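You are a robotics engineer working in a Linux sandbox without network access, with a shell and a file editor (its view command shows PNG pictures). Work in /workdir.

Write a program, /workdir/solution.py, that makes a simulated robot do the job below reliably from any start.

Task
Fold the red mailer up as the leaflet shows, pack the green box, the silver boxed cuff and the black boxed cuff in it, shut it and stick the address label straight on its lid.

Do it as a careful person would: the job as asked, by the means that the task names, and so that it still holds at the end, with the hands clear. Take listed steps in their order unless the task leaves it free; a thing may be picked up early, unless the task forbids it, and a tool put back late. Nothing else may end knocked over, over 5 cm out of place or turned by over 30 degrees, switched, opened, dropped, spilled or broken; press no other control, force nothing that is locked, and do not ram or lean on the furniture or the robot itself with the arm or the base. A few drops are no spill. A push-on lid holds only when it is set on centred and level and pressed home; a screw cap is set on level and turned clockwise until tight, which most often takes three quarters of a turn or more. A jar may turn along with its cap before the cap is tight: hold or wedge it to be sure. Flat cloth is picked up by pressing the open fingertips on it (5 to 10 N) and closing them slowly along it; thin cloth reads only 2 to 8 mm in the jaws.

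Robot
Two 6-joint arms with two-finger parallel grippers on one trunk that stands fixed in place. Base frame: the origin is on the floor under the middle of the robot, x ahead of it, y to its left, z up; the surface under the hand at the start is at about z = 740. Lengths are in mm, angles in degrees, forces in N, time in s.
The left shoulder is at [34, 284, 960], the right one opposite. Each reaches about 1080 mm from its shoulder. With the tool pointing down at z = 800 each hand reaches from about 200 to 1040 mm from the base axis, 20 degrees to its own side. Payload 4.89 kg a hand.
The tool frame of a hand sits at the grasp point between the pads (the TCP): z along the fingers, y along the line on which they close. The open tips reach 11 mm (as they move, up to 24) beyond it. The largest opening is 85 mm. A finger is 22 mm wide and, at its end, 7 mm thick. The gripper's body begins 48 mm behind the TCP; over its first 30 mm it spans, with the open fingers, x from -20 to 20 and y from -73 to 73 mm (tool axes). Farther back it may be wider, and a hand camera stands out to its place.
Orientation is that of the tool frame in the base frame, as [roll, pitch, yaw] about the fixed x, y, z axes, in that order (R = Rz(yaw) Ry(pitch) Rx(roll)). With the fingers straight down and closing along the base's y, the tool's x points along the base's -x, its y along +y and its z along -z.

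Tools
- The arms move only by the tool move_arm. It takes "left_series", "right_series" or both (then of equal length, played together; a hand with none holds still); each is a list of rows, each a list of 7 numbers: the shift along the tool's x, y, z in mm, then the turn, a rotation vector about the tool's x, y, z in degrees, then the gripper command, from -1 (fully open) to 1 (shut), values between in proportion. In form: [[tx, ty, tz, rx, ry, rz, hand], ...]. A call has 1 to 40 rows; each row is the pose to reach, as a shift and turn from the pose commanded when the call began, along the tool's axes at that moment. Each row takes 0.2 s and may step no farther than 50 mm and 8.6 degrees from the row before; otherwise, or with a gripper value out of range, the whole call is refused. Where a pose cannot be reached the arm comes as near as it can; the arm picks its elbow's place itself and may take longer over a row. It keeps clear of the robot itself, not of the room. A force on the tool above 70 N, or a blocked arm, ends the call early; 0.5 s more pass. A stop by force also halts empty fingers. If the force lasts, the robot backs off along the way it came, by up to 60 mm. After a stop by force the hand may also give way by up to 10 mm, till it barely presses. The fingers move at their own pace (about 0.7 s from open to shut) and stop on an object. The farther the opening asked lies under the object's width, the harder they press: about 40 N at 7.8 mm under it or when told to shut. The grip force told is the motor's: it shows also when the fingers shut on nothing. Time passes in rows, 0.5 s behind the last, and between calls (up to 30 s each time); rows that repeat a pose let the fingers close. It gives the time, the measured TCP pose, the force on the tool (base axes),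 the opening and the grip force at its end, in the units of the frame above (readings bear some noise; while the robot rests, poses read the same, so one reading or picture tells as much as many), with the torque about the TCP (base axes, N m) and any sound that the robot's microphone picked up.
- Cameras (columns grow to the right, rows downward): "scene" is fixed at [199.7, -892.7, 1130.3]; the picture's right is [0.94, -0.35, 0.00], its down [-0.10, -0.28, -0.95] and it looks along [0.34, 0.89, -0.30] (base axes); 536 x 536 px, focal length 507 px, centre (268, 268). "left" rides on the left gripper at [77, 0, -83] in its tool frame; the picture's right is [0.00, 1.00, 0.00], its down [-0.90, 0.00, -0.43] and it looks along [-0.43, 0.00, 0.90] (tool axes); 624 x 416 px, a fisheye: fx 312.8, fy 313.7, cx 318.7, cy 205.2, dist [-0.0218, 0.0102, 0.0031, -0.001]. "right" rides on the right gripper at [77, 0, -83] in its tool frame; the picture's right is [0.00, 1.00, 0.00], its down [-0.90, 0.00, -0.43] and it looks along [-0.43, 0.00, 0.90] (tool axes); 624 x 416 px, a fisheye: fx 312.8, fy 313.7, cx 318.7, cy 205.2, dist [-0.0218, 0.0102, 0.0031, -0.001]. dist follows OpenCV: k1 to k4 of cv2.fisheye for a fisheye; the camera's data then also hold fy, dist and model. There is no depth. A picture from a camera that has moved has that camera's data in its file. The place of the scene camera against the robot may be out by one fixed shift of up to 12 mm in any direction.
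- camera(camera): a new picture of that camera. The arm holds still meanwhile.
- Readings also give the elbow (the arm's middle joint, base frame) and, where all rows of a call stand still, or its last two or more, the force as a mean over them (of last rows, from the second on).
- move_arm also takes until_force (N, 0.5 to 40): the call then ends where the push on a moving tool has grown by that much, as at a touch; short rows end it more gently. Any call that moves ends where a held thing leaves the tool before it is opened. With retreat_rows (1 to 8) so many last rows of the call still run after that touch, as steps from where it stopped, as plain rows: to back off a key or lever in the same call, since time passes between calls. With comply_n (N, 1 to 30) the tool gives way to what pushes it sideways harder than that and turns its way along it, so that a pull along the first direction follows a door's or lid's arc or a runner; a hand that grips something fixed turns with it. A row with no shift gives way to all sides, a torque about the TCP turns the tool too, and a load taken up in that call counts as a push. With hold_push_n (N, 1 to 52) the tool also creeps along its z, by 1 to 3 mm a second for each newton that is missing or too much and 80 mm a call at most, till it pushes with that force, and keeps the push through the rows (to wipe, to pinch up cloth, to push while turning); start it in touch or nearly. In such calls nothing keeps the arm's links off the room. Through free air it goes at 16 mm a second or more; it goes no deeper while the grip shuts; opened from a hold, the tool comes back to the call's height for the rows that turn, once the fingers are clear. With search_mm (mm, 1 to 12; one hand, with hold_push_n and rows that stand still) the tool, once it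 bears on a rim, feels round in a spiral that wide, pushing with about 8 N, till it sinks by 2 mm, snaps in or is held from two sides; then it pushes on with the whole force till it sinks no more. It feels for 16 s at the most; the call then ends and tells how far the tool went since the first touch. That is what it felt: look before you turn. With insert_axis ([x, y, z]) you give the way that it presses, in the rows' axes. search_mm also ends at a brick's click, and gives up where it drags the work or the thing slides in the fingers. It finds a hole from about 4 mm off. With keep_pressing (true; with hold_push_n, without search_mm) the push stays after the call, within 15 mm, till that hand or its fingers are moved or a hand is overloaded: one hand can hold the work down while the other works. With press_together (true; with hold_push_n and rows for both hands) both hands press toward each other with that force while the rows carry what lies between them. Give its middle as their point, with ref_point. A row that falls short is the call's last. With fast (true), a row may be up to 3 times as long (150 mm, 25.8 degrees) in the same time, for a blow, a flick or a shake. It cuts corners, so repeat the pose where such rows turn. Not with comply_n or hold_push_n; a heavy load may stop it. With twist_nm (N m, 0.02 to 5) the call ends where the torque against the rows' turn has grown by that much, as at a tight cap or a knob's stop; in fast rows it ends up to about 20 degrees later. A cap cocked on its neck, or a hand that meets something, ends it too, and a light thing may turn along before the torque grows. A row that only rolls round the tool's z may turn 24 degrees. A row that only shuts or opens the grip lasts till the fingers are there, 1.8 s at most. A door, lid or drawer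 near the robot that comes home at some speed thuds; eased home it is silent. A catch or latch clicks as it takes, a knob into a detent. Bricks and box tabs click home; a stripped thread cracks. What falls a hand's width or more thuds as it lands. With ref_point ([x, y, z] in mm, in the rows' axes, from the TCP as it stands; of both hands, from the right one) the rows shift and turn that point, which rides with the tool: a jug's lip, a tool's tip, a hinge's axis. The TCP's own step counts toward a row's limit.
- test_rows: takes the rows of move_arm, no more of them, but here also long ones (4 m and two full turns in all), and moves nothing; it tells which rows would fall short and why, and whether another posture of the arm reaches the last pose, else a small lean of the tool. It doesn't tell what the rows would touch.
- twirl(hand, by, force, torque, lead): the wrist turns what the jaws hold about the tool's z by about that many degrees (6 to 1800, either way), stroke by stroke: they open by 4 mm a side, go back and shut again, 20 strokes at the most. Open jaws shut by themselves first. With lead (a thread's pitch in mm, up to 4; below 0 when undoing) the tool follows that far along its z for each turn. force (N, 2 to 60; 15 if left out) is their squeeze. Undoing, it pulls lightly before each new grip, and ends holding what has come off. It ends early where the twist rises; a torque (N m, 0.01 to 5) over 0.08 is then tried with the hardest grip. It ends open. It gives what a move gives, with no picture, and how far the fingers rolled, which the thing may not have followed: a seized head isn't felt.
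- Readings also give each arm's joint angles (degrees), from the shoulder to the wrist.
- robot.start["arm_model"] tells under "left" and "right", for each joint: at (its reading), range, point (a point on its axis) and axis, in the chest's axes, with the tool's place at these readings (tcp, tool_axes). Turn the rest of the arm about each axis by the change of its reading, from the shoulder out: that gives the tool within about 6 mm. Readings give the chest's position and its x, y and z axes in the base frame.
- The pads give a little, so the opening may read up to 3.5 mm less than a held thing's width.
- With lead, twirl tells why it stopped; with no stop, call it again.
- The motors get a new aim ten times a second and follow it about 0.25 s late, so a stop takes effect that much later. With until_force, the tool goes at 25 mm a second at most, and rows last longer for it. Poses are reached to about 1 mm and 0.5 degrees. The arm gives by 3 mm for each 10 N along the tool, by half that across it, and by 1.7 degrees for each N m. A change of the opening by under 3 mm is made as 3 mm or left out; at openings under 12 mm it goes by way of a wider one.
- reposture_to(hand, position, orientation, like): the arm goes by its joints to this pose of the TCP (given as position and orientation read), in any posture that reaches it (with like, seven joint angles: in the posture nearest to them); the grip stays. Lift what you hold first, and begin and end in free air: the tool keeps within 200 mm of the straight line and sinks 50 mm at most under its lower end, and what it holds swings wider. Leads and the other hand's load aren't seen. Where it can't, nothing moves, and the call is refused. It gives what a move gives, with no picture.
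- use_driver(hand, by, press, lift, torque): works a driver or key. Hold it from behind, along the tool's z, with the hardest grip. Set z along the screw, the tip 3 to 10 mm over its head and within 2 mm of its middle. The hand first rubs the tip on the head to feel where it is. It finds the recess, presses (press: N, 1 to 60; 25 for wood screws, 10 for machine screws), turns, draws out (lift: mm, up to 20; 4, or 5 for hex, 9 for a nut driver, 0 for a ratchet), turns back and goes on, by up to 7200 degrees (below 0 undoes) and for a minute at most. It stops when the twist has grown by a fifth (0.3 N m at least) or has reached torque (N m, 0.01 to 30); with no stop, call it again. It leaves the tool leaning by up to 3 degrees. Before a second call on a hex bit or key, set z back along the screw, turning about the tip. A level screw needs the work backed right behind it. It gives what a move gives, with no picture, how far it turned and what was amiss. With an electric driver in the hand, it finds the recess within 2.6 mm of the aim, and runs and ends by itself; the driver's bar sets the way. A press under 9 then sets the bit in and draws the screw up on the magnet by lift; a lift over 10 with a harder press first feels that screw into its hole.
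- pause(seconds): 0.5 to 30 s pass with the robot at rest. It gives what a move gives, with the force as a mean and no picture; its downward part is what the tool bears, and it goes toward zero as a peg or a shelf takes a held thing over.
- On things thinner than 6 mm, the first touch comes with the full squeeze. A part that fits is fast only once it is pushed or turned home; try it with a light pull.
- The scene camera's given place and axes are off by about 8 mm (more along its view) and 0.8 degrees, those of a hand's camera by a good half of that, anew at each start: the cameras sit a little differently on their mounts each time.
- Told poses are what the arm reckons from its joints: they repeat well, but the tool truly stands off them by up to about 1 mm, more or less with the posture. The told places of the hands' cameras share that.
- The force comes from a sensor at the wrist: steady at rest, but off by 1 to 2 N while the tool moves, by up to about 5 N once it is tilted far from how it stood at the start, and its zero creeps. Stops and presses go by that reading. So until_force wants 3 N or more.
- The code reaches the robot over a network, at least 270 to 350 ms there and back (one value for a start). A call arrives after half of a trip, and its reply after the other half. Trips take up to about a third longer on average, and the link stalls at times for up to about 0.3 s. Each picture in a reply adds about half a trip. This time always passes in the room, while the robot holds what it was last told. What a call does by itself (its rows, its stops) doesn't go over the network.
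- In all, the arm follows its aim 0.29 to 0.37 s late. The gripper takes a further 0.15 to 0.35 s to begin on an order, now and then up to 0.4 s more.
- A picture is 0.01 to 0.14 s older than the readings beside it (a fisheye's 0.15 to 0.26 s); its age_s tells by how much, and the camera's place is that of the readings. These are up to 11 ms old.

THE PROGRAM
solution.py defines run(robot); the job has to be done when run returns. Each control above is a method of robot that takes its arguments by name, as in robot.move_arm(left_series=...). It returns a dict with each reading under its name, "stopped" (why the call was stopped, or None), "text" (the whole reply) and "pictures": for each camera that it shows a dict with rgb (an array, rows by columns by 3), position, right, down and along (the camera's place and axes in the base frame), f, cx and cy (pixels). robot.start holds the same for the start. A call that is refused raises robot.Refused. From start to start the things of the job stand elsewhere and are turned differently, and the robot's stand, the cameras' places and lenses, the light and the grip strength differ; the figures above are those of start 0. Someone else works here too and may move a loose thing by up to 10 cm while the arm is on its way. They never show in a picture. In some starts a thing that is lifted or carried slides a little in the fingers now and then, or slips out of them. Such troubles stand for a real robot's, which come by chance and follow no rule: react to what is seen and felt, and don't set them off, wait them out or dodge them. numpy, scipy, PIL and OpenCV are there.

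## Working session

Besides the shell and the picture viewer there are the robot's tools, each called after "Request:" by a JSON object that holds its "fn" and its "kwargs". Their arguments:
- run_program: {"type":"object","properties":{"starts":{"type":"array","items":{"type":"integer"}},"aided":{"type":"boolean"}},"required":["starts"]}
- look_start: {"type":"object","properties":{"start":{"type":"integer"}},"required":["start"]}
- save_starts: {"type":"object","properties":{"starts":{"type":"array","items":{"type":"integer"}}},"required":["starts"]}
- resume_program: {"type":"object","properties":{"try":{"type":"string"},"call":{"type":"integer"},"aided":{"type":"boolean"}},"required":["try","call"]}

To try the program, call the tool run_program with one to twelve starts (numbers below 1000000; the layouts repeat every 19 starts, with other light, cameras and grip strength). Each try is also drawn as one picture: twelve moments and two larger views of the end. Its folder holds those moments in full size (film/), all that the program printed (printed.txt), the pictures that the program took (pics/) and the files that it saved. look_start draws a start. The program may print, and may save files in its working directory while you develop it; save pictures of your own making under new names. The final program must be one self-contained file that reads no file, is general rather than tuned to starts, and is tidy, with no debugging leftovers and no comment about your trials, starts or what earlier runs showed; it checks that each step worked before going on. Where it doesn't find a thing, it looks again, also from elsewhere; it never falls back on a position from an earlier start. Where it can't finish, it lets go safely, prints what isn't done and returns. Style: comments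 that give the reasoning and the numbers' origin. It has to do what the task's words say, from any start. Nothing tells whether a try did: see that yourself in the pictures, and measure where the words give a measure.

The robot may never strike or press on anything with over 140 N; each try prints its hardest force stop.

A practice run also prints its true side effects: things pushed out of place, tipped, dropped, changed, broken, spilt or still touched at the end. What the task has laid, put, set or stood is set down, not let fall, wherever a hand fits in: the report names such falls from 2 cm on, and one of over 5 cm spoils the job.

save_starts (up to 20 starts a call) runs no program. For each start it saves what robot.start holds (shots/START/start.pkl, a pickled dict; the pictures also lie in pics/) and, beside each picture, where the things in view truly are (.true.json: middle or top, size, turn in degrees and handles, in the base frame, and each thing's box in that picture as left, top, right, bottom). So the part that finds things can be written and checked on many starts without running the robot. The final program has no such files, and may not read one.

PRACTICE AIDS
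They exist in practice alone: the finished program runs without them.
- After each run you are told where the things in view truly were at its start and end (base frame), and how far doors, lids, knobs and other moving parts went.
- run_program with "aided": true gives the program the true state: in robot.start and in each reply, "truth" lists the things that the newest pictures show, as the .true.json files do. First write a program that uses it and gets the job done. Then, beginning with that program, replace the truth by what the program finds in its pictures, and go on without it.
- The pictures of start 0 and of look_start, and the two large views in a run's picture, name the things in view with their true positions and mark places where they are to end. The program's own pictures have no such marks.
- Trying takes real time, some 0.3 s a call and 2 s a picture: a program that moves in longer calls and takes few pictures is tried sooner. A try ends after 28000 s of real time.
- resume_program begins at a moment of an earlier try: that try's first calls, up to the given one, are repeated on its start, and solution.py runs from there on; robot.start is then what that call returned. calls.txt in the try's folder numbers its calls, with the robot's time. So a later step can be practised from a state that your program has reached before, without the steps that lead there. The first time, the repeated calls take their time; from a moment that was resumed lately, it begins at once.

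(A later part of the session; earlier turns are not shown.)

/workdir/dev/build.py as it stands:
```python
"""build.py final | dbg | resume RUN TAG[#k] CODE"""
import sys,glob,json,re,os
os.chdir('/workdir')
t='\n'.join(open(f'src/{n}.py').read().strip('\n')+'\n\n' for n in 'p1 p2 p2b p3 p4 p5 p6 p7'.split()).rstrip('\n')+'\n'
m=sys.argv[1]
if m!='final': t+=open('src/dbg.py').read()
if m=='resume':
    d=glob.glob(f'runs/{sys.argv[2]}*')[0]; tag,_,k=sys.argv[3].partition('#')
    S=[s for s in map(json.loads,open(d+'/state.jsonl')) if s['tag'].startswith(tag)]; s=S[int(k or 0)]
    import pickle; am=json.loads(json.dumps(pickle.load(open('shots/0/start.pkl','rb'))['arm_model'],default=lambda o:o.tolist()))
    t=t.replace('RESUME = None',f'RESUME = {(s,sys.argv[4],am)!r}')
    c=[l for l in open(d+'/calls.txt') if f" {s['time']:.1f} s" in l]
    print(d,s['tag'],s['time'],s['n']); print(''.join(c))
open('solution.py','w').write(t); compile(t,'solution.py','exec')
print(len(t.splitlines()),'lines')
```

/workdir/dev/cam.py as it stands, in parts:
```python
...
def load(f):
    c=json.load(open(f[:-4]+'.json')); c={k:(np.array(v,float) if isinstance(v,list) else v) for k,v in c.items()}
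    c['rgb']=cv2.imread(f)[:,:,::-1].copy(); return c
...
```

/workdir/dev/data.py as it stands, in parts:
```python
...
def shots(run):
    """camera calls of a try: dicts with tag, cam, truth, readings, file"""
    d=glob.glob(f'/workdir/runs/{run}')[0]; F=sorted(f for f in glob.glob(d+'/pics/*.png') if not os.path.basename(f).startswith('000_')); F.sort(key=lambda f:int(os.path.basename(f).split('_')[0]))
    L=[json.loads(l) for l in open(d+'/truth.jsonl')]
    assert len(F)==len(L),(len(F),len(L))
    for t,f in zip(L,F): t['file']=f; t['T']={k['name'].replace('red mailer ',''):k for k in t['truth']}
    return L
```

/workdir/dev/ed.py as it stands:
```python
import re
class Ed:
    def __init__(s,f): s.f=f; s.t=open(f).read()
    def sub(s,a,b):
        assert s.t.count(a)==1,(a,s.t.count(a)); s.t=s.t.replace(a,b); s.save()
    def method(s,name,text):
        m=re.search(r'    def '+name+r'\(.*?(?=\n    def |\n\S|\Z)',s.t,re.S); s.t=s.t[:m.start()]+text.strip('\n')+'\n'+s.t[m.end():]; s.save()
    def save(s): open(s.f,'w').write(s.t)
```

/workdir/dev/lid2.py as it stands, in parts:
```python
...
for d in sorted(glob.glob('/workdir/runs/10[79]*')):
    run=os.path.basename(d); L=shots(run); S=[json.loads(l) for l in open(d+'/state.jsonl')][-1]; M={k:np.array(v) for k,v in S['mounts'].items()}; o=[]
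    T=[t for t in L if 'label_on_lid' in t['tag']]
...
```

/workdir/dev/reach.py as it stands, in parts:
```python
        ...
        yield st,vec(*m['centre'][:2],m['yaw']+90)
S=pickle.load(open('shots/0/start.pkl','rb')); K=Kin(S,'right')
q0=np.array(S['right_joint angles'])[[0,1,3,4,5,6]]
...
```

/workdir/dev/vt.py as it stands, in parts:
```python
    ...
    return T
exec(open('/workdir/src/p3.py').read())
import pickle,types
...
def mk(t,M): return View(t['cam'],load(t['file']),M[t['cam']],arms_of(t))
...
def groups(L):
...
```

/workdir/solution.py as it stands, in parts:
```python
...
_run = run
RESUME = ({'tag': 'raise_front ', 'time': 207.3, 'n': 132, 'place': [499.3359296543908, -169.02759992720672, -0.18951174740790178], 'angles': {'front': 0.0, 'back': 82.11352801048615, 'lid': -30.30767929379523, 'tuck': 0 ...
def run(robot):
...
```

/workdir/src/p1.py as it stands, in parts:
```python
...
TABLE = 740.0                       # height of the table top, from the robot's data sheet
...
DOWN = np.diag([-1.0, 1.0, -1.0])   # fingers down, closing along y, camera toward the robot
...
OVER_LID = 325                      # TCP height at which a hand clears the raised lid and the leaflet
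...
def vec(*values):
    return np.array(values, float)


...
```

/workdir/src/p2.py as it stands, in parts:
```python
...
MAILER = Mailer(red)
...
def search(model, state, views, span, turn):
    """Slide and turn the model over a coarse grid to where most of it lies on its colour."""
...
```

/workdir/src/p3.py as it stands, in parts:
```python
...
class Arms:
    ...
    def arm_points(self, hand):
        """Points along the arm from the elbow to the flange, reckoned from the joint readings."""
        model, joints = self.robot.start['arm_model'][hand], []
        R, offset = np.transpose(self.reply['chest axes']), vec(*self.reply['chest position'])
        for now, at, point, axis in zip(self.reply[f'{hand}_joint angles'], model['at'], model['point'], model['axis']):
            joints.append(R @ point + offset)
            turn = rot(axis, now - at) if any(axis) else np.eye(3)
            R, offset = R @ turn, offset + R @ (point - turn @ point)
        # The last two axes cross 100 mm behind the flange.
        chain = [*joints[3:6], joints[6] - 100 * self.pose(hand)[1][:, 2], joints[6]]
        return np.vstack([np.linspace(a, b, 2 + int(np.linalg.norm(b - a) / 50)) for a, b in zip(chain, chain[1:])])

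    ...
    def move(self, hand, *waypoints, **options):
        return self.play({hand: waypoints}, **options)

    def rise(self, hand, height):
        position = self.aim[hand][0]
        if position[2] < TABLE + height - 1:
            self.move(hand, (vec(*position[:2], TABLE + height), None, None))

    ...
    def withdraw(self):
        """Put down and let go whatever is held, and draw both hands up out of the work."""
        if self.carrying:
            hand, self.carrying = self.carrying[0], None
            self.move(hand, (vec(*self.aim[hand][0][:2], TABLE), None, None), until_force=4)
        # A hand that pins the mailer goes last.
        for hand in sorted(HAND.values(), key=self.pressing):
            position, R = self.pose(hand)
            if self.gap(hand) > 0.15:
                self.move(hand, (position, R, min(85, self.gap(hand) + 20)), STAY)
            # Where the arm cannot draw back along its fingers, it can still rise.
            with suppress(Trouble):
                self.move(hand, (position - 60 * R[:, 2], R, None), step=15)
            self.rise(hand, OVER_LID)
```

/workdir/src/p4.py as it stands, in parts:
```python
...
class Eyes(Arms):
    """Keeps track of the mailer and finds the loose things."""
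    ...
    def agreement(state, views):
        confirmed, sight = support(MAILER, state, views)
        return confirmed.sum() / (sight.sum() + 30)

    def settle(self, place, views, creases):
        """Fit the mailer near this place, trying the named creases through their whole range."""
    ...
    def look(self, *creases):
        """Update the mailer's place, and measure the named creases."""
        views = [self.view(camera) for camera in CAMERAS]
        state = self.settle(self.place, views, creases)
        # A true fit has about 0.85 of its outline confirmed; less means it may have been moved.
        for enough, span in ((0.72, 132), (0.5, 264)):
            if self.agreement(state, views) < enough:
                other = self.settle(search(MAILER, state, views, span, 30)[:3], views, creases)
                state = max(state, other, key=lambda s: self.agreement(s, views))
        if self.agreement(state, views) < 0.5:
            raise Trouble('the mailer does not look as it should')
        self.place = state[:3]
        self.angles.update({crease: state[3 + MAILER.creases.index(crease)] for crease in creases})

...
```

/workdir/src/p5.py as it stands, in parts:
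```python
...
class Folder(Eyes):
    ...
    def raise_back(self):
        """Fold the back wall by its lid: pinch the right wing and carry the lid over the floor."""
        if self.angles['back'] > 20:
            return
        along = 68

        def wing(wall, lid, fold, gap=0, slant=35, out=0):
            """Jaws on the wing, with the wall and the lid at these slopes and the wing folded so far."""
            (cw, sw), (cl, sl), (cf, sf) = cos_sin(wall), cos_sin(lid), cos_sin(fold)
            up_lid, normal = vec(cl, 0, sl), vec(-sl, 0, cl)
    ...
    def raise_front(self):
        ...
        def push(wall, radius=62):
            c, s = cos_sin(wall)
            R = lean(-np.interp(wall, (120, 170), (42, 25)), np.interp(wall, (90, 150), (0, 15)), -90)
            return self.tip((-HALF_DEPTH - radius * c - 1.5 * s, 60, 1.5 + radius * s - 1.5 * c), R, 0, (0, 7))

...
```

```bash
cd /workdir; python - <<'E'
import pickle,sys
S=pickle.load(open('shots/0/start.pkl','rb')); print(S['arm_model']['left']['range'])
sys.path.insert(0,'dev')
from ed import Ed
e=Ed('src/p5.py')
e.sub("np.interp(wall, (120, 170), (42, 25))","np.interp(wall, (100, 170), (42, 25))")
E
grep -h "latch" runs/109_start1*/log.txt | grep -i "stopped in\|CLICK" | cut -c1-220; cat src/p6.py
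```

```text
[[-170.0, 170.0], [-95.0, 112.0], [0.0, 0.0], [2.0, 164.0], [-66.0, 273.0], [-170.0, 170.0], [-175.0, 175.0]]
  t=627.1 fold_tray/fold_side/latch r n=10 p=[ 505.1 -278.   798.1] F=[ 0.7  1.9 -0.2] gap=15.6  stopped in row 10 (right hand): the held thing left the tool  
  t=636.3 fold_tray/fold_side/latch r n=14 p=[ 506.3 -278.9  772.8] F=[-8.1 -2.4 44.7] gap=14.4 {'hold_push_n': 45}  CLICK 
  t=715.3 fold_tray/fold_side/latch l n=10 p=[502.3 -57.3 798. ] F=[ 0.3 -1.4  0.1] gap=15.2  stopped in row 10 (left hand): the held thing left the tool;  
  t=719.6 fold_tray/fold_side/latch l n=7 p=[503.  -57.1 774.4] F=[-0.3  1.   9.4] gap=14.8   CLICK 
  t=548.4 fold_tray/fold_side/latch r n=14 p=[ 501.8 -282.8  772.4] F=[-9.8  1.7 45. ] gap=14.3 {'hold_push_n': 45}  CLICK 
  t=637.6 fold_tray/fold_side/latch l n=14 p=[500.2 -60.7 772.4] F=[-6.9  7.1 44.9] gap=14.0 {'hold_push_n': 45}  CLICK 
  t=569.7 fold_tray/fold_side/latch r n=10 p=[ 503.2 -278.9  798.8] F=[-0.5  1.3  1.8] gap=14.7  stopped in row 10 (right hand): the held thing left the tool  
  t=579.1 fold_tray/fold_side/latch r n=14 p=[ 503.1 -280.   772.7] F=[-9.4  0.9 45.5] gap=14.4 {'hold_push_n': 45}  CLICK 
  t=663.6 fold_tray/fold_side/latch l n=14 p=[501.4 -57.5 772.5] F=[-8.   8.9 46.2] gap=14.4 {'hold_push_n': 45}  CLICK 
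  t=520.1 fold_tray/fold_side/latch r n=10 p=[ 501.9 -278.9  798. ] F=[-0.5  3.3 -1.6] gap=15.5  stopped in row 10 (right hand): the held thing left the tool  
  t=529.5 fold_tray/fold_side/latch r n=14 p=[ 502.8 -280.3  772.7] F=[-8.7  2.3 46.9] gap=14.4 {'hold_push_n': 45}  CLICK 
  t=611.9 fold_tray/fold_side/latch l n=14 p=[501.9 -60.4 773.4] F=[0.8 1.2 4.1] gap=14.0 {'hold_push_n': 45} stopped in row 7 (left hand): the force on the tool passed i CLICK 
!! latch(1,): stopped in row 7 (left hand): the force on the tool passed its limit at 87 N (the readings are from after the stop); the commanded pose is now the measured one
  t=603.2 fold_tray/fold_side/latch r n=14 p=[ 502.5 -277.   772.9] F=[-9.2  1.2 43. ] gap=14.4 {'hold_push_n': 45}  CLICK 
  t=699.0 fold_tray/fold_side/latch l n=14 p=[503.9 -55.2 772.5] F=[-6.1  7.4 45.1] gap=14.4 {'hold_push_n': 45}  CLICK 
# ----------------------------------------------------------------------------------------- packing

OVER_WALL = 112                     # the walls' 82 mm, and as much as a thing can slide while it is held


class Packer(Folder):
    """Things are carried 15 mm over the table where they can be, so that a slip does no harm."""

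    def plan_grip(self, thing):
        """Orientation, width between the jaws and fingertip height of a grip that the arm can reach.

        Close to the robot's body the hand has to lean away from it, about its closing direction.
        """
        length, width, top = thing.size
        floor = 3 if self.in_tray(thing.place) else 0
        for tilt in (0, 15, 25):
            for across, turn in [(width, 0)] + [(length, 90)] * (tilt > 0 and length < 70):
                yaw = (thing.place[2] + turn + 90) % 180 - 90
                for height in floor + 0.2 * tilt + vec(*thing.heights):
                    for R in (lean(yaw=yaw), lean(yaw=yaw - np.copysign(180, yaw))):
                        R = rot(R[:, 1], tilt * np.sign(R[1, 1])) @ R
                        position, now, gap = self.aim[thing.hand]
                        if self.reaches(thing.hand, (position, blend(now, R, 0.5), gap), *[
                                (vec(*thing.place[:2], TABLE + z) - R[:, 2] * tip_reach(across), R, gap)
                                for z in (top + 50, height - 2)]):
                            return R, across, height
        raise Trouble(f'the {thing.name} is out of reach')

    def grasp(self, thing):
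        """Look, come close, look again in case the thing was moved meanwhile, and grip it."""
        hand, top = thing.hand, thing.size[2]
        margin = 24
        for _ in range(6):
            self.rise(hand, top + 125)
            # The camera is on the robot's side of the hand, so it also sees from farther out.
            for out in (0, 50, 100):
                above = vec(thing.place[0] + out, thing.place[1], TABLE + top + 125), None, min(85, thing.size[1] + 24)
                if self.reaches(hand, (above[0], self.aim[hand][1], above[2])):
                    self.move(hand, (vec(*above[0][:2], self.aim[hand][0][2]), None, above[2]), above)
                    break
            self.find(thing)
            x, y = self.local(thing.place)
            if self.angles['front'] > 80 and abs(x) < 130 and 113 < abs(y) < 190:
                # There is no room for the hand between the thing and the tray: draw the tray away.
                self.hover()
                self.recentre(self.place[:2] - (0, np.sign(y) * (215 - abs(y))))
                continue
            R, across, height = self.plan_grip(thing)
            planned, opening = thing.place, min(85, across + margin)

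            def at(z):
                return vec(*thing.place[:2], TABLE + z) - R[:, 2] * tip_reach(across), R, opening

            def approach():
                self.move(hand, at(self.aim[hand][0][2] - TABLE - tip_reach(across)), at(top + 15), step=25)

            approach()
            self.find(thing)
            if np.linalg.norm(thing.place[:2] - planned[:2]) > 8:
                continue
            approach()
            if self.move(hand, at(height), until_force=4):
                # A finger has met a neighbour: go again with the jaws less wide.
                margin = 10
                continue
            # 6 mm under the width makes about 30 N.
            self.move(hand, jaws(across - 6), STAY)
            if abs(self.gap(hand) - across) < 3.5:
                return across
            self.move(hand, jaws(opening), STAY)
        raise Trouble(f'the {thing.name} cannot be gripped')

    def bring(self, thing, route):
        """Carry a thing through the legs of (x, y, lift, yaw) that route yields, setting it down after each.

        route is told whether the hand is upright. Returns False if the thing slipped out on the way.
        """
        hand, across = thing.hand, self.grasp(thing)
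        position, R, _ = self.aim[hand]
        offset = position - vec(*thing.place[:2], TABLE + 3 * self.in_tray(thing.place))
        # The thing looks the same after half a turn; count its yaw as near the hand's as can be.
        hand_yaw = lean_of(R)[2]
        yaw = hand_yaw + (thing.place[2] - hand_yaw + 90) % 180 - 90
        if across == thing.size[1]:
            yaw = hand_yaw

        def carry(leg, **options):
            turns = [rot(Z, (yaw if goal[3] is None else goal[3]) - yaw) for goal in leg]
            touched = self.move(hand, *[(vec(*goal[:2], TABLE + goal[2]) + turn @ offset, turn @ R, None)
                                        for goal, turn in zip(leg, turns)], **options)
            if self.gap(hand) < across - 4:
                raise Slip(f'the {thing.name} slipped out')
            return touched

        def lower(goal):
            """Go down until something bears the thing, and tell how high over the table that is."""
            if not carry([(*goal[:2], -10, goal[3])], until_force=4):
                raise Trouble(f'nothing bears the {thing.name}')
            return self.pose(hand)[0][2] - offset[2] - TABLE

        self.carrying = hand, thing.name
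        try:
            carry([(*thing.place[:2], 15, None)], step=5)
            for leg in route(R[2, 2] < -0.99):
                carry(leg, step=25)
                height = lower(leg[-1])
                if height > 45:
                    # It has come down on a wall: take it back.
                    carry(leg[::-1], step=25)
                    lower(leg[0])
                if height > 6:
                    # It has slid in the fingers, and goes no farther without a new grip.
                    break
            self.move(hand, jaws(across + 12), STAY)
            arrived = True
        except Slip as slip:
            print(slip)
            arrived = False
        self.carrying = None
        thing.place = vec(*self.pose(hand)[0][:2], 0)
        self.rise(hand, 175)
        return arrived

    def free_spots(self):
        """Two bare spots of table beyond the blank's right flap, for the cuffs to wait on."""
        self.move('right', (vec(580, -560, TABLE + 300), DOWN, 85))
        view, around = self.view('right'), np.linspace(-55, 55, 12)
        spots = []
        for spot in ((540, -630), (690, -630), (390, -630), (540, -760), (690, -760)):
            rgb = view.sample(view.project(grid((*spot, 0), around, around, 0)))
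            if np.sum(wood(rgb) > 0) > max(40, 0.85 * np.sum(black(rgb) < 0)):
                spots.append(spot)
        if len(spots) < 2:
            raise Trouble('there is no room to put the cuffs aside')
        return sorted(spots[:2])

    def clear_table(self):
        """The cuffs stand where the right arm has to fold, so they are put aside first."""
        self.play({hand: [(vec(520, side * 300, TABLE + 280), DOWN, 85)] for side, hand in HAND.items()})
        for cuff in self.cuffs:
            self.find(cuff)
        # Near goes to near, and the outer cuff first, so that neither crosses the other's way.
        plan = zip(sorted(self.cuffs, key=lambda cuff: cuff.place[0]), self.free_spots())
        for cuff, spot in sorted(plan, key=lambda pair: pair[0].place[1]):
            if not any(self.bring(cuff, lambda upright: [[(*spot, 15, 0)]]) for _ in range(4)):
                raise Trouble('a cuff keeps slipping')
            self.find(cuff)
        self.cuffs.sort(key=lambda cuff: -cuff.shine)
        self.cuffs[0].name, self.cuffs[1].name = 'silver boxed cuff', 'black boxed cuff'

    def put_in(self, thing, x, y):
        """Set a thing at this spot of the tray's floor, its length along x, and see that it is there."""
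        side = 1 if thing.hand == 'left' else -1

        def spot(x, y, lift):
            return *(self.origin + self.axes @ vec(x, y, 0))[:2], lift, self.place[2]

        def route(upright):
            here = self.local(thing.place)
            if not upright:
                # A leaning hand does not fit the tray: set the thing down where it can be taken upright.
                yield [spot(-60, side * 300, 15)]
                return
            start = (*thing.place[:2], OVER_WALL, None)
            if side * here[1] > 220:
                # Straight inward first, past the other cuff, and then up beside the tray.
                yield [spot(here[0], side * min(side * here[1], 350), 15), spot(-10, side * 250, 15)]
                start = spot(-10, side * 250, OVER_WALL)
                self.look()
            yield [start, spot(x, y, OVER_WALL)]

        self.move(HAND[-side], self.tip((-20, -side * 230, 200), DOWN, 85))
        for _ in range(5):
            if self.bring(thing, route):
                self.find(thing)
                self.look()
                askew = (thing.place[2] - self.place[2] + 90) % 180 - 90
                # A shorter thing has that much more room along the tray's depth.
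                if (np.abs((*(self.local(thing.place) - (x, y)), askew)) < (51 - thing.size[0] / 2, 6, 8)).all():
                    return
        raise Trouble(f'the {thing.name} does not get into its place')

    def pack(self):
        """The green box in the middle and a cuff on either side, clear of the wings and the tuck flap."""
        self.recentre(FOLDING_PLACE)
        self.move('left', (vec(420, 330, TABLE + 260), DOWN, 85))
        self.find(self.green)
        self.make_sure({}, self.put_in, self.green, 12, 0)
        for cuff, y in zip(self.cuffs, (54, -54)):
            self.make_sure({}, self.put_in, cuff, 11, y)
```

```bash
cd /workdir; python - <<'E'
import sys; sys.path.insert(0,'dev')
from ed import Ed
e=Ed('src/p3.py')
e.sub('''            self.rise(hand, OVER_LID)
''','''            try:
                self.rise(hand, OVER_LID)
            except Trouble:
                # At full stretch it gets up only by coming nearer and standing the hand upright.
                x, y, _ = self.aim[hand][0]
                self.move(hand, (vec(x - 60, y, TABLE + OVER_LID), DOWN, None), step=15)
''')
E
cat dev/vt.py
```

```text
import sys,time; sys.path.insert(0,'/workdir/dev')
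from data import *
exec(open('/workdir/src/p1.py').read()+open('/workdir/src/p2.py').read()+open('/workdir/src/p2b.py').read())
np.set_printoptions(precision=1,suppress=True,linewidth=200)
TN={'front':'front wall','back':'back wall','tuck':'tuck flap'}
def tname(n): return TN.get(n,n.replace('wing','lid wing').replace('outer','outer wall').replace('inner','inner wall').replace('rim','wall top'))
def tstate(T):
    m=T['red mailer']; return np.r_[m['centre'][:2],m['yaw']+90,[T[tname(n)]['now'] if tname(n) in T else np.nan for n in MAILER.creases]]
def merged(L):
    T={}
    for t in L: T.update(t['T'])
    return T
exec(open('/workdir/src/p3.py').read())
import pickle,types
_S0=pickle.load(open('/workdir/shots/0/start.pkl','rb'))
def arms_of(t):
    A=Arms.__new__(Arms); A.robot=types.SimpleNamespace(start=_S0); A.reply={**_S0,**t}
    return np.vstack([A.arm_points(h) for h in ('left','right')])
def mk(t,M): return View(t['cam'],load(t['file']),M[t['cam']],arms_of(t))
def mounts(): return {c:np.zeros(6) for c in CAMERAS}
DOUBT={'scene':vec(12,12,12,.8,.8,.8),'left':vec(4,4,4,.5,.5,.5),'right':vec(4,4,4,.5,.5,.5)}
def calib(run,L=None):
    L=L or shots(run); S=[t for t in L if t['tag'] in('start','survey')]; M=mounts(); V=[mk(t,M) for t in S]
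    x=search(MAILER,np.r_[450,0,0,np.zeros(16)],V[:6],200,45)
    x=fit(MAILER,x,np.r_[20,20,10,np.zeros(16)],V[3:6],(20,14,10))
    x=fit(MAILER,x,np.r_[20,20,10,np.zeros(16)],V,(16,12,8,5,3,2,2),[(M[c],DOUBT[c]) for c in CAMERAS])
    return L,M,V,x
def draw(model,x,v,sc=2,reach=3):
    im=cv2.resize(v.rgb[...,::-1].astype(np.uint8),None,fx=sc,fy=sc,interpolation=cv2.INTER_CUBIC); o=Outline(model,x,v,reach)
    for p,m,h in zip(o.pixels,o.miss,o.hidden): cv2.circle(im,tuple(int(u*16) for u in (p+.5)*sc-.5),20,(200,200,200) if h else (255,0,0) if np.isnan(m) else (0,160,0),-1,cv2.LINE_AA,4)
    return im
def groups(L):
    last=np.zeros(19); i=0
    while i<len(L):
        j=i
        while j<len(L) and L[j]['time_s']==L[i]['time_s'] and L[j]['tag']==L[i]['tag']: j+=1
        T=merged(L[i:j]); known=np.zeros(19,bool)
        if 'red mailer' in T: x=tstate(T); known=np.isfinite(x); last=np.where(known,x,last)
        elif T:
            for k,n in enumerate(MAILER.creases):
                if tname(n) in T: last=last.copy(); last[3+k]=T[tname(n)]['now']; known[3+k]=True
        yield L[i]['tag'],list({t['cam']:t for t in L[i:j]}.values()),last,known,T
        i=j
AB=['x','y','yaw']+[''.join(w[0] for w in n.split()) for n in MAILER.creases]
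```

```bash
cd /workdir/dev; cat > srch.py <<'E'
from vt import *
import json,glob
exec(open('/workdir/src/p4.py').read())
run='109_start107'; d=glob.glob(f'/workdir/runs/{run}')[0]; L=shots(run)
S=[json.loads(l) for l in open(d+'/state.jsonl')][-1]; M={k:np.array(v) for k,v in S['mounts'].items()}
G=[g for g in groups(L) if g[0].endswith('look')][-2:]
for tag,g,x,known,T in G:
    V=[mk(t,M) for t in g]
    for v in V: v.rgb=v.rgb*np.array(S['gains'].get(v.name,1),np.float32)
    E=Eyes.__new__(Eyes); E.angles=dict.fromkeys(MAILER.creases,0.); E.angles['right wing']=79; E.place=vec(479.7,83.4,21.6)
    cr=('back','lid','right wing')
    print('true',x[:3],x[3+MAILER.creases.index('right wing')])
    st=E.settle(E.place,V,cr); print('settle',st,E.agreement(st,V))
    for span in (132,264):
        t=time.time(); s=search(MAILER,st,V,span,30); o=E.settle(s[:3],V,cr); print(span,s[:3],o,E.agreement(o,V),time.time()-t)
        s0=np.r_[st[:3],list(E.angles.values())]; s=search(MAILER,s0,V,span,30);  o=E.settle(s[:3],V,cr); print(' own angles',s[:3],o[:3],E.agreement(o,V))
        s=search(MAILER,s,V,36,10); o=E.settle(s[:3],V,cr); print(' fine',s[:3],o[:3],E.agreement(o,V))
E
python srch.py
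```

```text
true [ 466. -116.    5.] 43.0
settle [463.6  78.   24.8   0.  114.2  53.5   0.    0.    0.    0.    0.    0.    0.    0.    0.   45.    0.    0.    0. ] 0.0371900826446281
132 [540.6 -43.   44.8] [533.5 -31.9  45.8   0.   95.6  65.9  -0.    0.   -0.1   0.   -0.1  -0.    0.    0.    0.   24.4  -0.4  -0.1  -0.1] 0.06845238095238096 8.346197128295898
 own angles [463.6 -54.   -5.2] [ 467.4 -115.4    5.2] 0.8455377574370709
 fine [469.6 -90.   -0.2] [ 467.4 -115.4    5.2] 0.847651775486827
264 [551.6 -54.   54.8] [544.5 -51.6  49.3   0.3  89.2  86.   -0.    0.   -0.    0.1   0.    0.    0.    0.2   0.   21.6  -0.7  -0.3  -0.3] 0.08035714285714286 8.315314531326294
 own angles [ 463.6 -120.     4.8] [ 467.4 -115.4    5.2] 0.847651775486827
 fine [ 469.6 -117.     4.8] [ 467.4 -115.4    5.2] 0.847651775486827
true [ 466. -116.    5.] 43.0
settle [462.5  77.8  24.2   0.  114.7  80.5  -0.    0.    0.    0.    0.    0.    0.    0.    0.   -6.4   0.    0.    0. ] 0.02668213457076566
132 [550.5 -43.2  54.2] [543.3 -43.2  51.1   0.1  89.7  65.5   0.    0.   -0.   -0.   -0.1  -0.   -0.   -0.    0.   19.3   0.3   0.1   0.1] 0.07168037602820211 8.656185150146484
 own angles [484.5 -54.2  -5.8] [ 467.3 -115.8    5.1] 0.8741007194244604
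 fine [469.5 -90.2  -0.8] [ 467.3 -115.8    5.1] 0.875
264 [550.5 -54.2  54.2] [550.6 -60.5  50.5   0.4  63.7  90.3   0.    0.    0.    0.1  -0.1  -0.   -0.    0.4   0.   21.2  -0.5  -0.2  -0.2] 0.07125890736342043 8.61095666885376
 own angles [ 462.5 -120.2    4.2] [ 467.3 -115.8    5.1] 0.875
 fine [ 471.5 -117.2    4.2] [ 467.3 -115.8    5.1] 0.875
```

```bash
cd /workdir; python - <<'E'
import sys; sys.path.insert(0,'dev')
from ed import Ed
e=Ed('src/p4.py')
e.sub('''                other = self.settle(search(MAILER, state, views, span, 30)[:3], views, creases)
''','''                expected = np.r_[self.place, list(self.angles.values())]
                other = self.settle(search(MAILER, expected, views, span, 30)[:3], views, creases)
''')
E
python dev/build.py dbg; cat src/p2b.py; cat dev/sumlog.py
```

```text
1873 lines
def grid(place, xs, ys, height):
    """Points on a level grid in the axes of a thing at this x, y and yaw."""
    return vec(*place[:2], TABLE + height) + np.stack(np.meshgrid(xs, ys, 0), -1)[:, :, 0] @ rot(Z, place[2]).T


def find_frames(view, centre, span):
    """Look for the gold frame round the top of a cuff's glass case, within span of centre.

    Gives (score, x, y, yaw), the best first. A frame scores 0.5 to 0.8 and other things under 0.2.
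    """
    light = cv2.blur(view.rgb[..., 0], (15, 15)) + 20
    image = np.dstack([(view.rgb[..., 1] - view.rgb[..., 2]) / light, black(view.rgb) < 0]).astype(np.float32)

    def scores(place, half, cell):
        steps = np.arange(-int(half / cell), int(half / cell) + 1) * cell
        plane = grid(place, steps, steps, CUFF[2] - 1)
        yellow, clear = np.moveaxis(view.sample(view.project(plane), image), -1, 0)
        # The bars are 2 mm wide, so their middles lie 1 mm within the case's size.
        long, short, aside = (round(mm / cell) for mm in (CUFF[0] / 2 - 1, CUFF[1] / 2 - 1, 3.5))
        bars = []
        for axis, window, offset in ((0, (2 * long - 3, 1), short), (1, (1, 2 * short - 3), long)):
            # A bar is yellower than both its sides along its whole length.
            ridge = yellow - np.maximum(np.roll(yellow, aside, axis), np.roll(yellow, -aside, axis))
            bar = cv2.blur(np.clip(12 * ridge, -0.5, 1) * clear, window) / (cv2.blur(clear, window) + 0.3)
            bars += [np.roll(bar, offset, axis), np.roll(bar, -offset, axis)]
        # The best bar is left out, so that one strong line, like the table's edge, scores nothing.
        inner = (slice(long + aside, -long - aside),) * 2
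        return np.sort(bars, 0)[:3].mean(0)[inner], plane[inner][..., :2]

    peaks = []
    for yaw in range(0, 180, 4):
        score, places = scores((*centre, yaw), span + 46, 1.5)
        top = (score == cv2.dilate(score, np.ones((15, 15), np.uint8))) & (score > 0.12)
        peaks += [(value, *place, yaw) for value, place in zip(score[top], places[top])]
    found = []
    for _, x, y, yaw in sorted(peaks, reverse=True):
        if len(found) < 4 and all(np.hypot(x - f[1], y - f[2]) > 45 for f in found):
            found.append(max((score.max(), *places.reshape(-1, 2)[score.argmax()], a)
                             for a in range(yaw - 3, yaw + 4) for score, places in [scores((x, y, a), 50, 0.75)]))
    return sorted(found, reverse=True)


def find_patches(model, size, height, view):
    """Places where a thing of one colour, with a top of that size and height, fits the view.

    Gives (share of its outline confirmed, x, y, yaw), the best first.
    """
    found = []
    mask = cv2.morphologyEx((model.colour(view.rgb) > 0).astype(np.uint8), cv2.MORPH_OPEN, np.ones((2, 2)))
    for contour in cv2.findContours(mask, cv2.RETR_EXTERNAL, cv2.CHAIN_APPROX_NONE)[0]:
        points = view.on_level(contour[:, 0].astype(float), height)[:, :2].astype(np.float32)
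        centre, sides, yaw = cv2.minAreaRect(points)
        # Side faces make a patch larger than the top, and a finger in front makes it smaller.
        if len(contour) > 40 and 0.5 * size[1] < min(sides) and 0.7 * size[0] < max(sides) < 1.3 * size[0] + 20:
            for turn in (0,) if size[0] == size[1] else (0, 45, 90, 135):
                state = fit(model, (*centre, yaw + turn), vec(20, 20, 20), [view], (16, 12, 8, 5, 3, 2))
                confirmed, sight = support(model, state, [view], 3)
                found.append((confirmed.sum() / (sight.sum() + 10), *state))
    return sorted(found, reverse=True)


def greenness(view, place):
    """Green against red on the green box's greener faces: about 0.3, and 0 on pale look-alikes."""
    xs, ys = (np.linspace(-0.45 * side, 0.45 * side, 9) for side in GREEN[:2])
    rgb = [view.sample(view.project(grid(place, xs, ys, height))) for height in (2, GREEN[2])]
    return np.percentile(contrast(np.array(rgb), 1, 0), 85)


def shine(view, place, height):
    """Brightness of the highlights in a thing's middle over that of the table; it tells silver from black."""
    middle = np.linspace(-14, 14, 15)
    rgb = view.sample(view.project(grid(place, middle, middle, height - 12)))
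    return np.percentile(rgb.mean(-1), 85) / view.rgb[wood(view.rgb) > 0].mean()


def feeder_share(view, place):
    """How much of the feeder's grey top shows where it should: beyond the label, and at its sides."""
    patches = [grid(place, np.linspace(57, 85, 5), np.linspace(-50, 50, 11), FEEDER[2]),
               grid(place, np.linspace(-18, 50, 11), (-55, 55), FEEDER[2])]
    rgb = np.vstack([view.sample(view.project(points)).reshape(-1, 3) for points in patches])
    return np.mean((rgb.max(1) < 200) & (rgb.max(1) > 5) & (contrast(rgb, 0, 2) < 0.08))


"""sumlog.py RUNGLOB: the worst vision errors and anything odd"""
import sys,glob,re,numpy as np
for d in sorted(glob.glob(f'/workdir/runs/{sys.argv[1]}*'),key=lambda d:(d.split('_start')[0],int(d.split('start')[-1]))):
    try: L=open(d+'/log.txt').read().splitlines()
    except FileNotFoundError: continue
    print('#',d.split('/')[-1]); step=''; worst=np.zeros(3); ag=1
    for l in L:
        if l.startswith('=='): step=l[3:].split(' t=')[0]
        if l.startswith('!!') or 'THUD' in l: print('  ',step,'|',l[:150])
        if l.startswith('LOOK'):
            m=re.search(r'err=\[(.*?)\]',l); a=float(re.search(r'agree=([\d.]+)',l)[1]); ag=min(ag,a); t=re.search(r't=([\d.]+)',l)[1]
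            if m:
                e=np.array(m[1].split(),float); e[2]=(e[2]+45)%90-45; worst=np.where(abs(e)>abs(worst),e,worst)
                if (abs(e)>(3,3,1.2)).any(): print('  ',step,t,'err',e,'agree',a)
            if a<.6: print('  ',step,t,'agree',a)
            seen=dict(re.findall(r'(\w+)=(-?\d+)',l.split('seen:')[1].split('|')[0])); true=dict(re.findall(r'(\w+)=(-?\d+)',l.split('true:')[1]))
            for k,v in seen.items():
                tk={'f':'fw','b':'bw','rw':'rlw','lw':'llw','t':'tf','ro':'row','lo':'low'}.get(k,k)
                if tk in true and abs(int(v)-int(true[tk]))>5: print('  ',step,t,k,v,'true',true[tk])
        if l.startswith('FIND'):
            m=re.search(r'err=\[(.*?)\] (\S+)',l)
            if m and (np.abs(np.array(m[1].split()+[m[2]],float))>(4,4,3)).any(): print('  ',step,'|',l[:130])
    print('   worst',worst,'agree',ag,'shine',[re.search(r'shine=(\S+)',l)[1] for l in L if l.startswith('FIND') and 'cuff' in l.split('->')[0]][:10])
    for l in L[::-1]:
        if l.startswith('LABEL'): print('  ',l[:130]); break
```

Request:
{"fn": "run_program", "kwargs": {"starts": [107,102,111,93,246,251,253,241,202,206,229,255], "aided": true}}

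```text
start 107: the program ran to its end; ended at 1259 s after 685 calls; force stops 1, the hardest at 70 N; side effects: none; picture: runs/119_start107/film.png
truly, at the start (base frame, mm): red mailer middle [475.0, 83.0, 741.0], turned -69.0 degrees; green box middle [483.0, 493.0, 751.0], turned -173.0 degrees; red mailer inside top [478.0, 84.0, 743.0], turned -69.0 degrees; boxed cuff middle [719.0, -143.0, 774.0], turned -84.0 degrees; boxed cuff middle [551.0, -240.0, 774.0], turned 25.0 degrees; address label middle [689.0, 390.0, 815.0], turned -84.0 degrees; red mailer right wall top middle [546.0, -100.0, 741.0], turned to 0.0 degrees (shut 90.0, open 0.0); red mailer right outer wall middle [531.0, -60.0, 741.0], turned to -0.0 degrees (shut 90.0, open 0.0); red mailer right inner wall middle [562.0, -139.0, 741.0], turned to 0.0 degrees (shut 90.0, open 0.0); red mailer right back ear middle [624.0, -9.0, 741.0], turned to 0.0 degrees (shut 90.0, open 0.0); red mailer right front ear middle [429.0, -86.0, 741.0], turned to -0.0 degrees (shut 90.0, open 0.0); red mailer left back ear middle [521.0, 251.0, 741.0], turned to 0.0 degrees (shut 90.0, open 0.0); red mailer left wall top middle [403.0, 265.0, 741.0], turned to 0.0 degrees (shut 90.0, open 0.0); red mailer left outer wall middle [419.0, 225.0, 741.0], turned to -0.0 degrees (shut 90.0, open 0.0); red mailer left inner wall middle [387.0, 304.0, 741.0], turned to 0.0 degrees (shut 90.0, open 0.0); red mailer right lid wing middle [719.0, 37.0, 741.0], turned to 0.0 degrees (shut 90.0, open 0.0)
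truly, at the end (base frame, mm): red mailer middle [508.0, -76.0, 741.0], turned -91.0 degrees; address label middle [508.0, -100.0, 820.0], turned -91.0 degrees; red mailer right wall top middle [507.0, -187.0, 820.0], turned to 93.0 degrees (shut 90.0, open 0.0); red mailer lid middle [509.0, -76.0, 818.0], turned to 91.5 degrees (shut 90.0, open 0.0); red mailer right lid wing middle [508.0, -179.0, 788.0], turned to 89.3 degrees (shut 90.0, open 0.0); red mailer right inner wall middle [507.0, -183.0, 781.0], turned to 86.5 degrees (shut 90.0, open 0.0); red mailer right outer wall middle [507.0, -190.0, 781.0], turned to 89.7 degrees (shut 90.0, open 0.0); red mailer back wall middle [574.0, -77.0, 781.0], turned to 90.6 degrees (shut 90.0, open 0.0); red mailer tuck flap middle [444.0, -76.0, 780.0], turned to 88.2 degrees (shut 90.0, open 0.0); red mailer front wall middle [441.0, -75.0, 781.0], turned to 89.4 degrees (shut 90.0, open 0.0); red mailer left wall top middle [510.0, 34.0, 820.0], turned to 93.0 degrees (shut 90.0, open 0.0); red mailer left lid wing middle [511.0, 26.0, 788.0], turned to 89.3 degrees (shut 90.0, open 0.0); red mailer left inner wall middle [509.0, 30.0, 781.0], turned to 86.5 degrees (shut 90.0, open 0.0); red mailer left outer wall middle [510.0, 37.0, 781.0], turned to 89.7 degrees (shut 90.0, open 0.0); label feeder middle [721.0, 394.0, 777.0], turned -84.0 degrees
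truly, parts that move: red mailer right wall top turns from 90 (shut) to 0 (open) degrees: 0 at the start, -0.1 to 94.8 on the way, 93 at the end; red mailer right outer wall turns from 90 (shut) to 0 (open) degrees: -0 at the start, -0 to 90.3 on the way, 89.7 at the end; red mailer right inner wall turns from 90 (shut) to 0 (open) degrees: 0 at the start, 0 to 111.1 on the way, 86.5 at the end; red mailer right back ear turns from 90 (shut) to 0 (open) degrees: 0 at the start, -78.8 to 161.5 on the way, 89.6 at the end; red mailer right front ear turns from 90 (shut) to 0 (open) degrees: -0 at the start, -78.8 to 163.9 on the way, 89.6 at the end; red mailer left back ear turns from 90 (shut) to 0 (open) degrees: 0 at the start, -78.8 to 165.8 on the way, 89.6 at the end; red mailer left wall top turns from 90 (shut) to 0 (open) degrees: 0 at the start, 0 to 99.1 on the way, 93 at the end; red mailer left outer wall turns from 90 (shut) to 0 (open) degrees: -0 at the start, -0 to 90.3 on the way, 89.7 at the end
raise_front: stopped in row 36 (right hand): the force on the tool passed its limit at 70 N (the readings are from after the stop); the commanded pose is now the measured one
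raise_front: creases out of place: {'front': 62}
The mailer is folded, packed, shut and labelled.
end 1258.6 calls 685

start 102: the program ran to its end; ended at 1223 s after 666 calls; force stops 1, the hardest at 70 N; side effects: none; picture: runs/119_start102/film.png
truly, at the start (base frame, mm): red mailer middle [484.0, 76.0, 741.0], turned -85.0 degrees; green box middle [442.0, 461.0, 751.0], turned -111.0 degrees; red mailer inside top [488.0, 76.0, 743.0], turned -85.0 degrees; boxed cuff middle [604.0, -258.0, 774.0], turned 51.0 degrees; boxed cuff middle [756.0, -280.0, 774.0], turned 56.0 degrees; address label middle [608.0, 394.0, 815.0], turned -69.0 degrees; label feeder middle [639.0, 406.0, 777.0], turned -69.0 degrees; red mailer right wall top middle [501.0, -119.0, 741.0], turned to 0.0 degrees (shut 90.0, open 0.0); red mailer right outer wall middle [497.0, -76.0, 741.0], turned to -0.0 degrees (shut 90.0, open 0.0); red mailer right back ear middle [600.0, -54.0, 741.0], turned to 0.0 degrees (shut 90.0, open 0.0); red mailer right inner wall middle [505.0, -161.0, 741.0], turned to 0.0 degrees (shut 90.0, open 0.0); red mailer left inner wall middle [463.0, 313.0, 741.0], turned to 0.0 degrees (shut 90.0, open 0.0); red mailer right front ear middle [392.0, -73.0, 741.0], turned to -0.0 degrees (shut 90.0, open 0.0); red mailer right lid wing middle [705.0, -37.0, 741.0], turned to 0.0 degrees (shut 90.0, open 0.0); red mailer left wall top middle [466.0, 271.0, 741.0], turned to 0.0 degrees (shut 90.0, open 0.0); red mailer left back ear middle [576.0, 225.0, 741.0], turned to 0.0 degrees (shut 90.0, open 0.0)
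truly, at the end (base frame, mm): red mailer middle [506.0, -76.0, 741.0], turned -90.0 degrees; address label middle [506.0, -100.0, 820.0], turned -91.0 degrees; red mailer right wall top middle [506.0, -186.0, 820.0], turned to 93.6 degrees (shut 90.0, open 0.0); red mailer lid middle [507.0, -76.0, 818.0], turned to 91.5 degrees (shut 90.0, open 0.0); red mailer right lid wing middle [508.0, -178.0, 788.0], turned to 89.3 degrees (shut 90.0, open 0.0); red mailer right inner wall middle [506.0, -182.0, 781.0], turned to 85.8 degrees (shut 90.0, open 0.0); red mailer right outer wall middle [506.0, -189.0, 781.0], turned to 89.7 degrees (shut 90.0, open 0.0); red mailer back wall middle [573.0, -76.0, 781.0], turned to 90.6 degrees (shut 90.0, open 0.0); red mailer tuck flap middle [443.0, -76.0, 780.0], turned to 88.2 degrees (shut 90.0, open 0.0); red mailer front wall middle [440.0, -76.0, 781.0], turned to 89.4 degrees (shut 90.0, open 0.0); red mailer left wall top middle [507.0, 34.0, 820.0], turned to 92.9 degrees (shut 90.0, open 0.0); red mailer left lid wing middle [509.0, 25.0, 788.0], turned to 91.3 degrees (shut 90.0, open 0.0); red mailer left inner wall middle [507.0, 30.0, 781.0], turned to 86.6 degrees (shut 90.0, open 0.0); red mailer left outer wall middle [507.0, 38.0, 781.0], turned to 89.7 degrees (shut 90.0, open 0.0); label feeder middle [639.0, 406.0, 777.0], turned -69.0 degrees
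truly, parts that move: red mailer right wall top turns from 90 (shut) to 0 (open) degrees: 0 at the start, 0 to 94.5 on the way, 93.6 at the end; red mailer right outer wall turns from 90 (shut) to 0 (open) degrees: -0 at the start, -0 to 90.3 on the way, 89.7 at the end; red mailer right back ear turns from 90 (shut) to 0 (open) degrees: 0 at the start, -78.9 to 158.8 on the way, 89.6 at the end; red mailer right inner wall turns from 90 (shut) to 0 (open) degrees: 0 at the start, 0 to 110.8 on the way, 85.8 at the end; red mailer left inner wall turns from 90 (shut) to 0 (open) degrees: 0 at the start, 0 to 108.6 on the way, 86.6 at the end; red mailer right front ear turns from 90 (shut) to 0 (open) degrees: -0 at the start, -78.8 to 166.7 on the way, 89.6 at the end; red mailer right lid wing turns from 90 (shut) to 0 (open) degrees: 0 at the start, -18.7 to 169.7 on the way, 89.3 at the end; red mailer left wall top turns from 90 (shut) to 0 (open) degrees: 0 at the start, 0 to 99.1 on the way, 92.9 at the end
raise_front: stopped in row 36 (right hand): the force on the tool passed its limit at 70 N (the readings are from after the stop); the commanded pose is now the measured one
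raise_front: creases out of place: {'front': 61}
The mailer is folded, packed, shut and labelled.
end 1222.2 calls 666

start 111: the program ran to its end; ended at 1238 s after 640 calls; force stops 0; side effects: none; picture: runs/119_start111/film.png
truly, at the start (base frame, mm): red mailer middle [520.0, 25.0, 741.0], turned -84.0 degrees; green box middle [539.0, 394.0, 751.0], turned -62.0 degrees; red mailer inside top [524.0, 25.0, 743.0], turned -84.0 degrees; boxed cuff middle [827.0, -272.0, 774.0], turned 99.0 degrees; boxed cuff middle [610.0, -350.0, 774.0], turned -69.0 degrees; address label middle [749.0, 339.0, 815.0], turned -126.0 degrees; label feeder middle [776.0, 320.0, 777.0], turned -126.0 degrees; red mailer left back ear middle [608.0, 176.0, 741.0], turned to 0.0 degrees (shut 90.0, open 0.0); red mailer left lid wing middle [714.0, 179.0, 741.0], turned to 0.0 degrees (shut 90.0, open 0.0); red mailer right inner wall middle [546.0, -212.0, 741.0], turned to 0.0 degrees (shut 90.0, open 0.0); red mailer left inner wall middle [493.0, 262.0, 741.0], turned to 0.0 degrees (shut 90.0, open 0.0); red mailer left wall top middle [498.0, 220.0, 741.0], turned to 0.0 degrees (shut 90.0, open 0.0); red mailer right wall top middle [541.0, -170.0, 741.0], turned to 0.0 degrees (shut 90.0, open 0.0); red mailer left outer wall middle [503.0, 177.0, 741.0], turned to -0.0 degrees (shut 90.0, open 0.0); red mailer right outer wall middle [536.0, -127.0, 741.0], turned to -0.0 degrees (shut 90.0, open 0.0); red mailer right back ear middle [639.0, -103.0, 741.0], turned to 0.0 degrees (shut 90.0, open 0.0)
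truly, at the end (base frame, mm): address label middle [505.0, -101.0, 820.0], turned -91.0 degrees; red mailer right wall top middle [506.0, -186.0, 820.0], turned to 93.6 degrees (shut 90.0, open 0.0); red mailer lid middle [507.0, -75.0, 818.0], turned to 91.5 degrees (shut 90.0, open 0.0); red mailer right lid wing middle [508.0, -178.0, 788.0], turned to 89.3 degrees (shut 90.0, open 0.0); red mailer right inner wall middle [506.0, -182.0, 781.0], turned to 85.9 degrees (shut 90.0, open 0.0); red mailer right outer wall middle [506.0, -189.0, 781.0], turned to 89.7 degrees (shut 90.0, open 0.0); red mailer back wall middle [572.0, -75.0, 781.0], turned to 90.6 degrees (shut 90.0, open 0.0); red mailer tuck flap middle [442.0, -76.0, 780.0], turned to 88.2 degrees (shut 90.0, open 0.0); red mailer front wall middle [439.0, -76.0, 781.0], turned to 89.4 degrees (shut 90.0, open 0.0); red mailer left wall top middle [506.0, 35.0, 820.0], turned to 92.8 degrees (shut 90.0, open 0.0); red mailer left lid wing middle [507.0, 26.0, 788.0], turned to 91.2 degrees (shut 90.0, open 0.0); red mailer left inner wall middle [506.0, 31.0, 781.0], turned to 86.7 degrees (shut 90.0, open 0.0); red mailer left outer wall middle [506.0, 38.0, 781.0], turned to 89.7 degrees (shut 90.0, open 0.0); label feeder middle [776.0, 320.0, 777.0], turned -126.0 degrees
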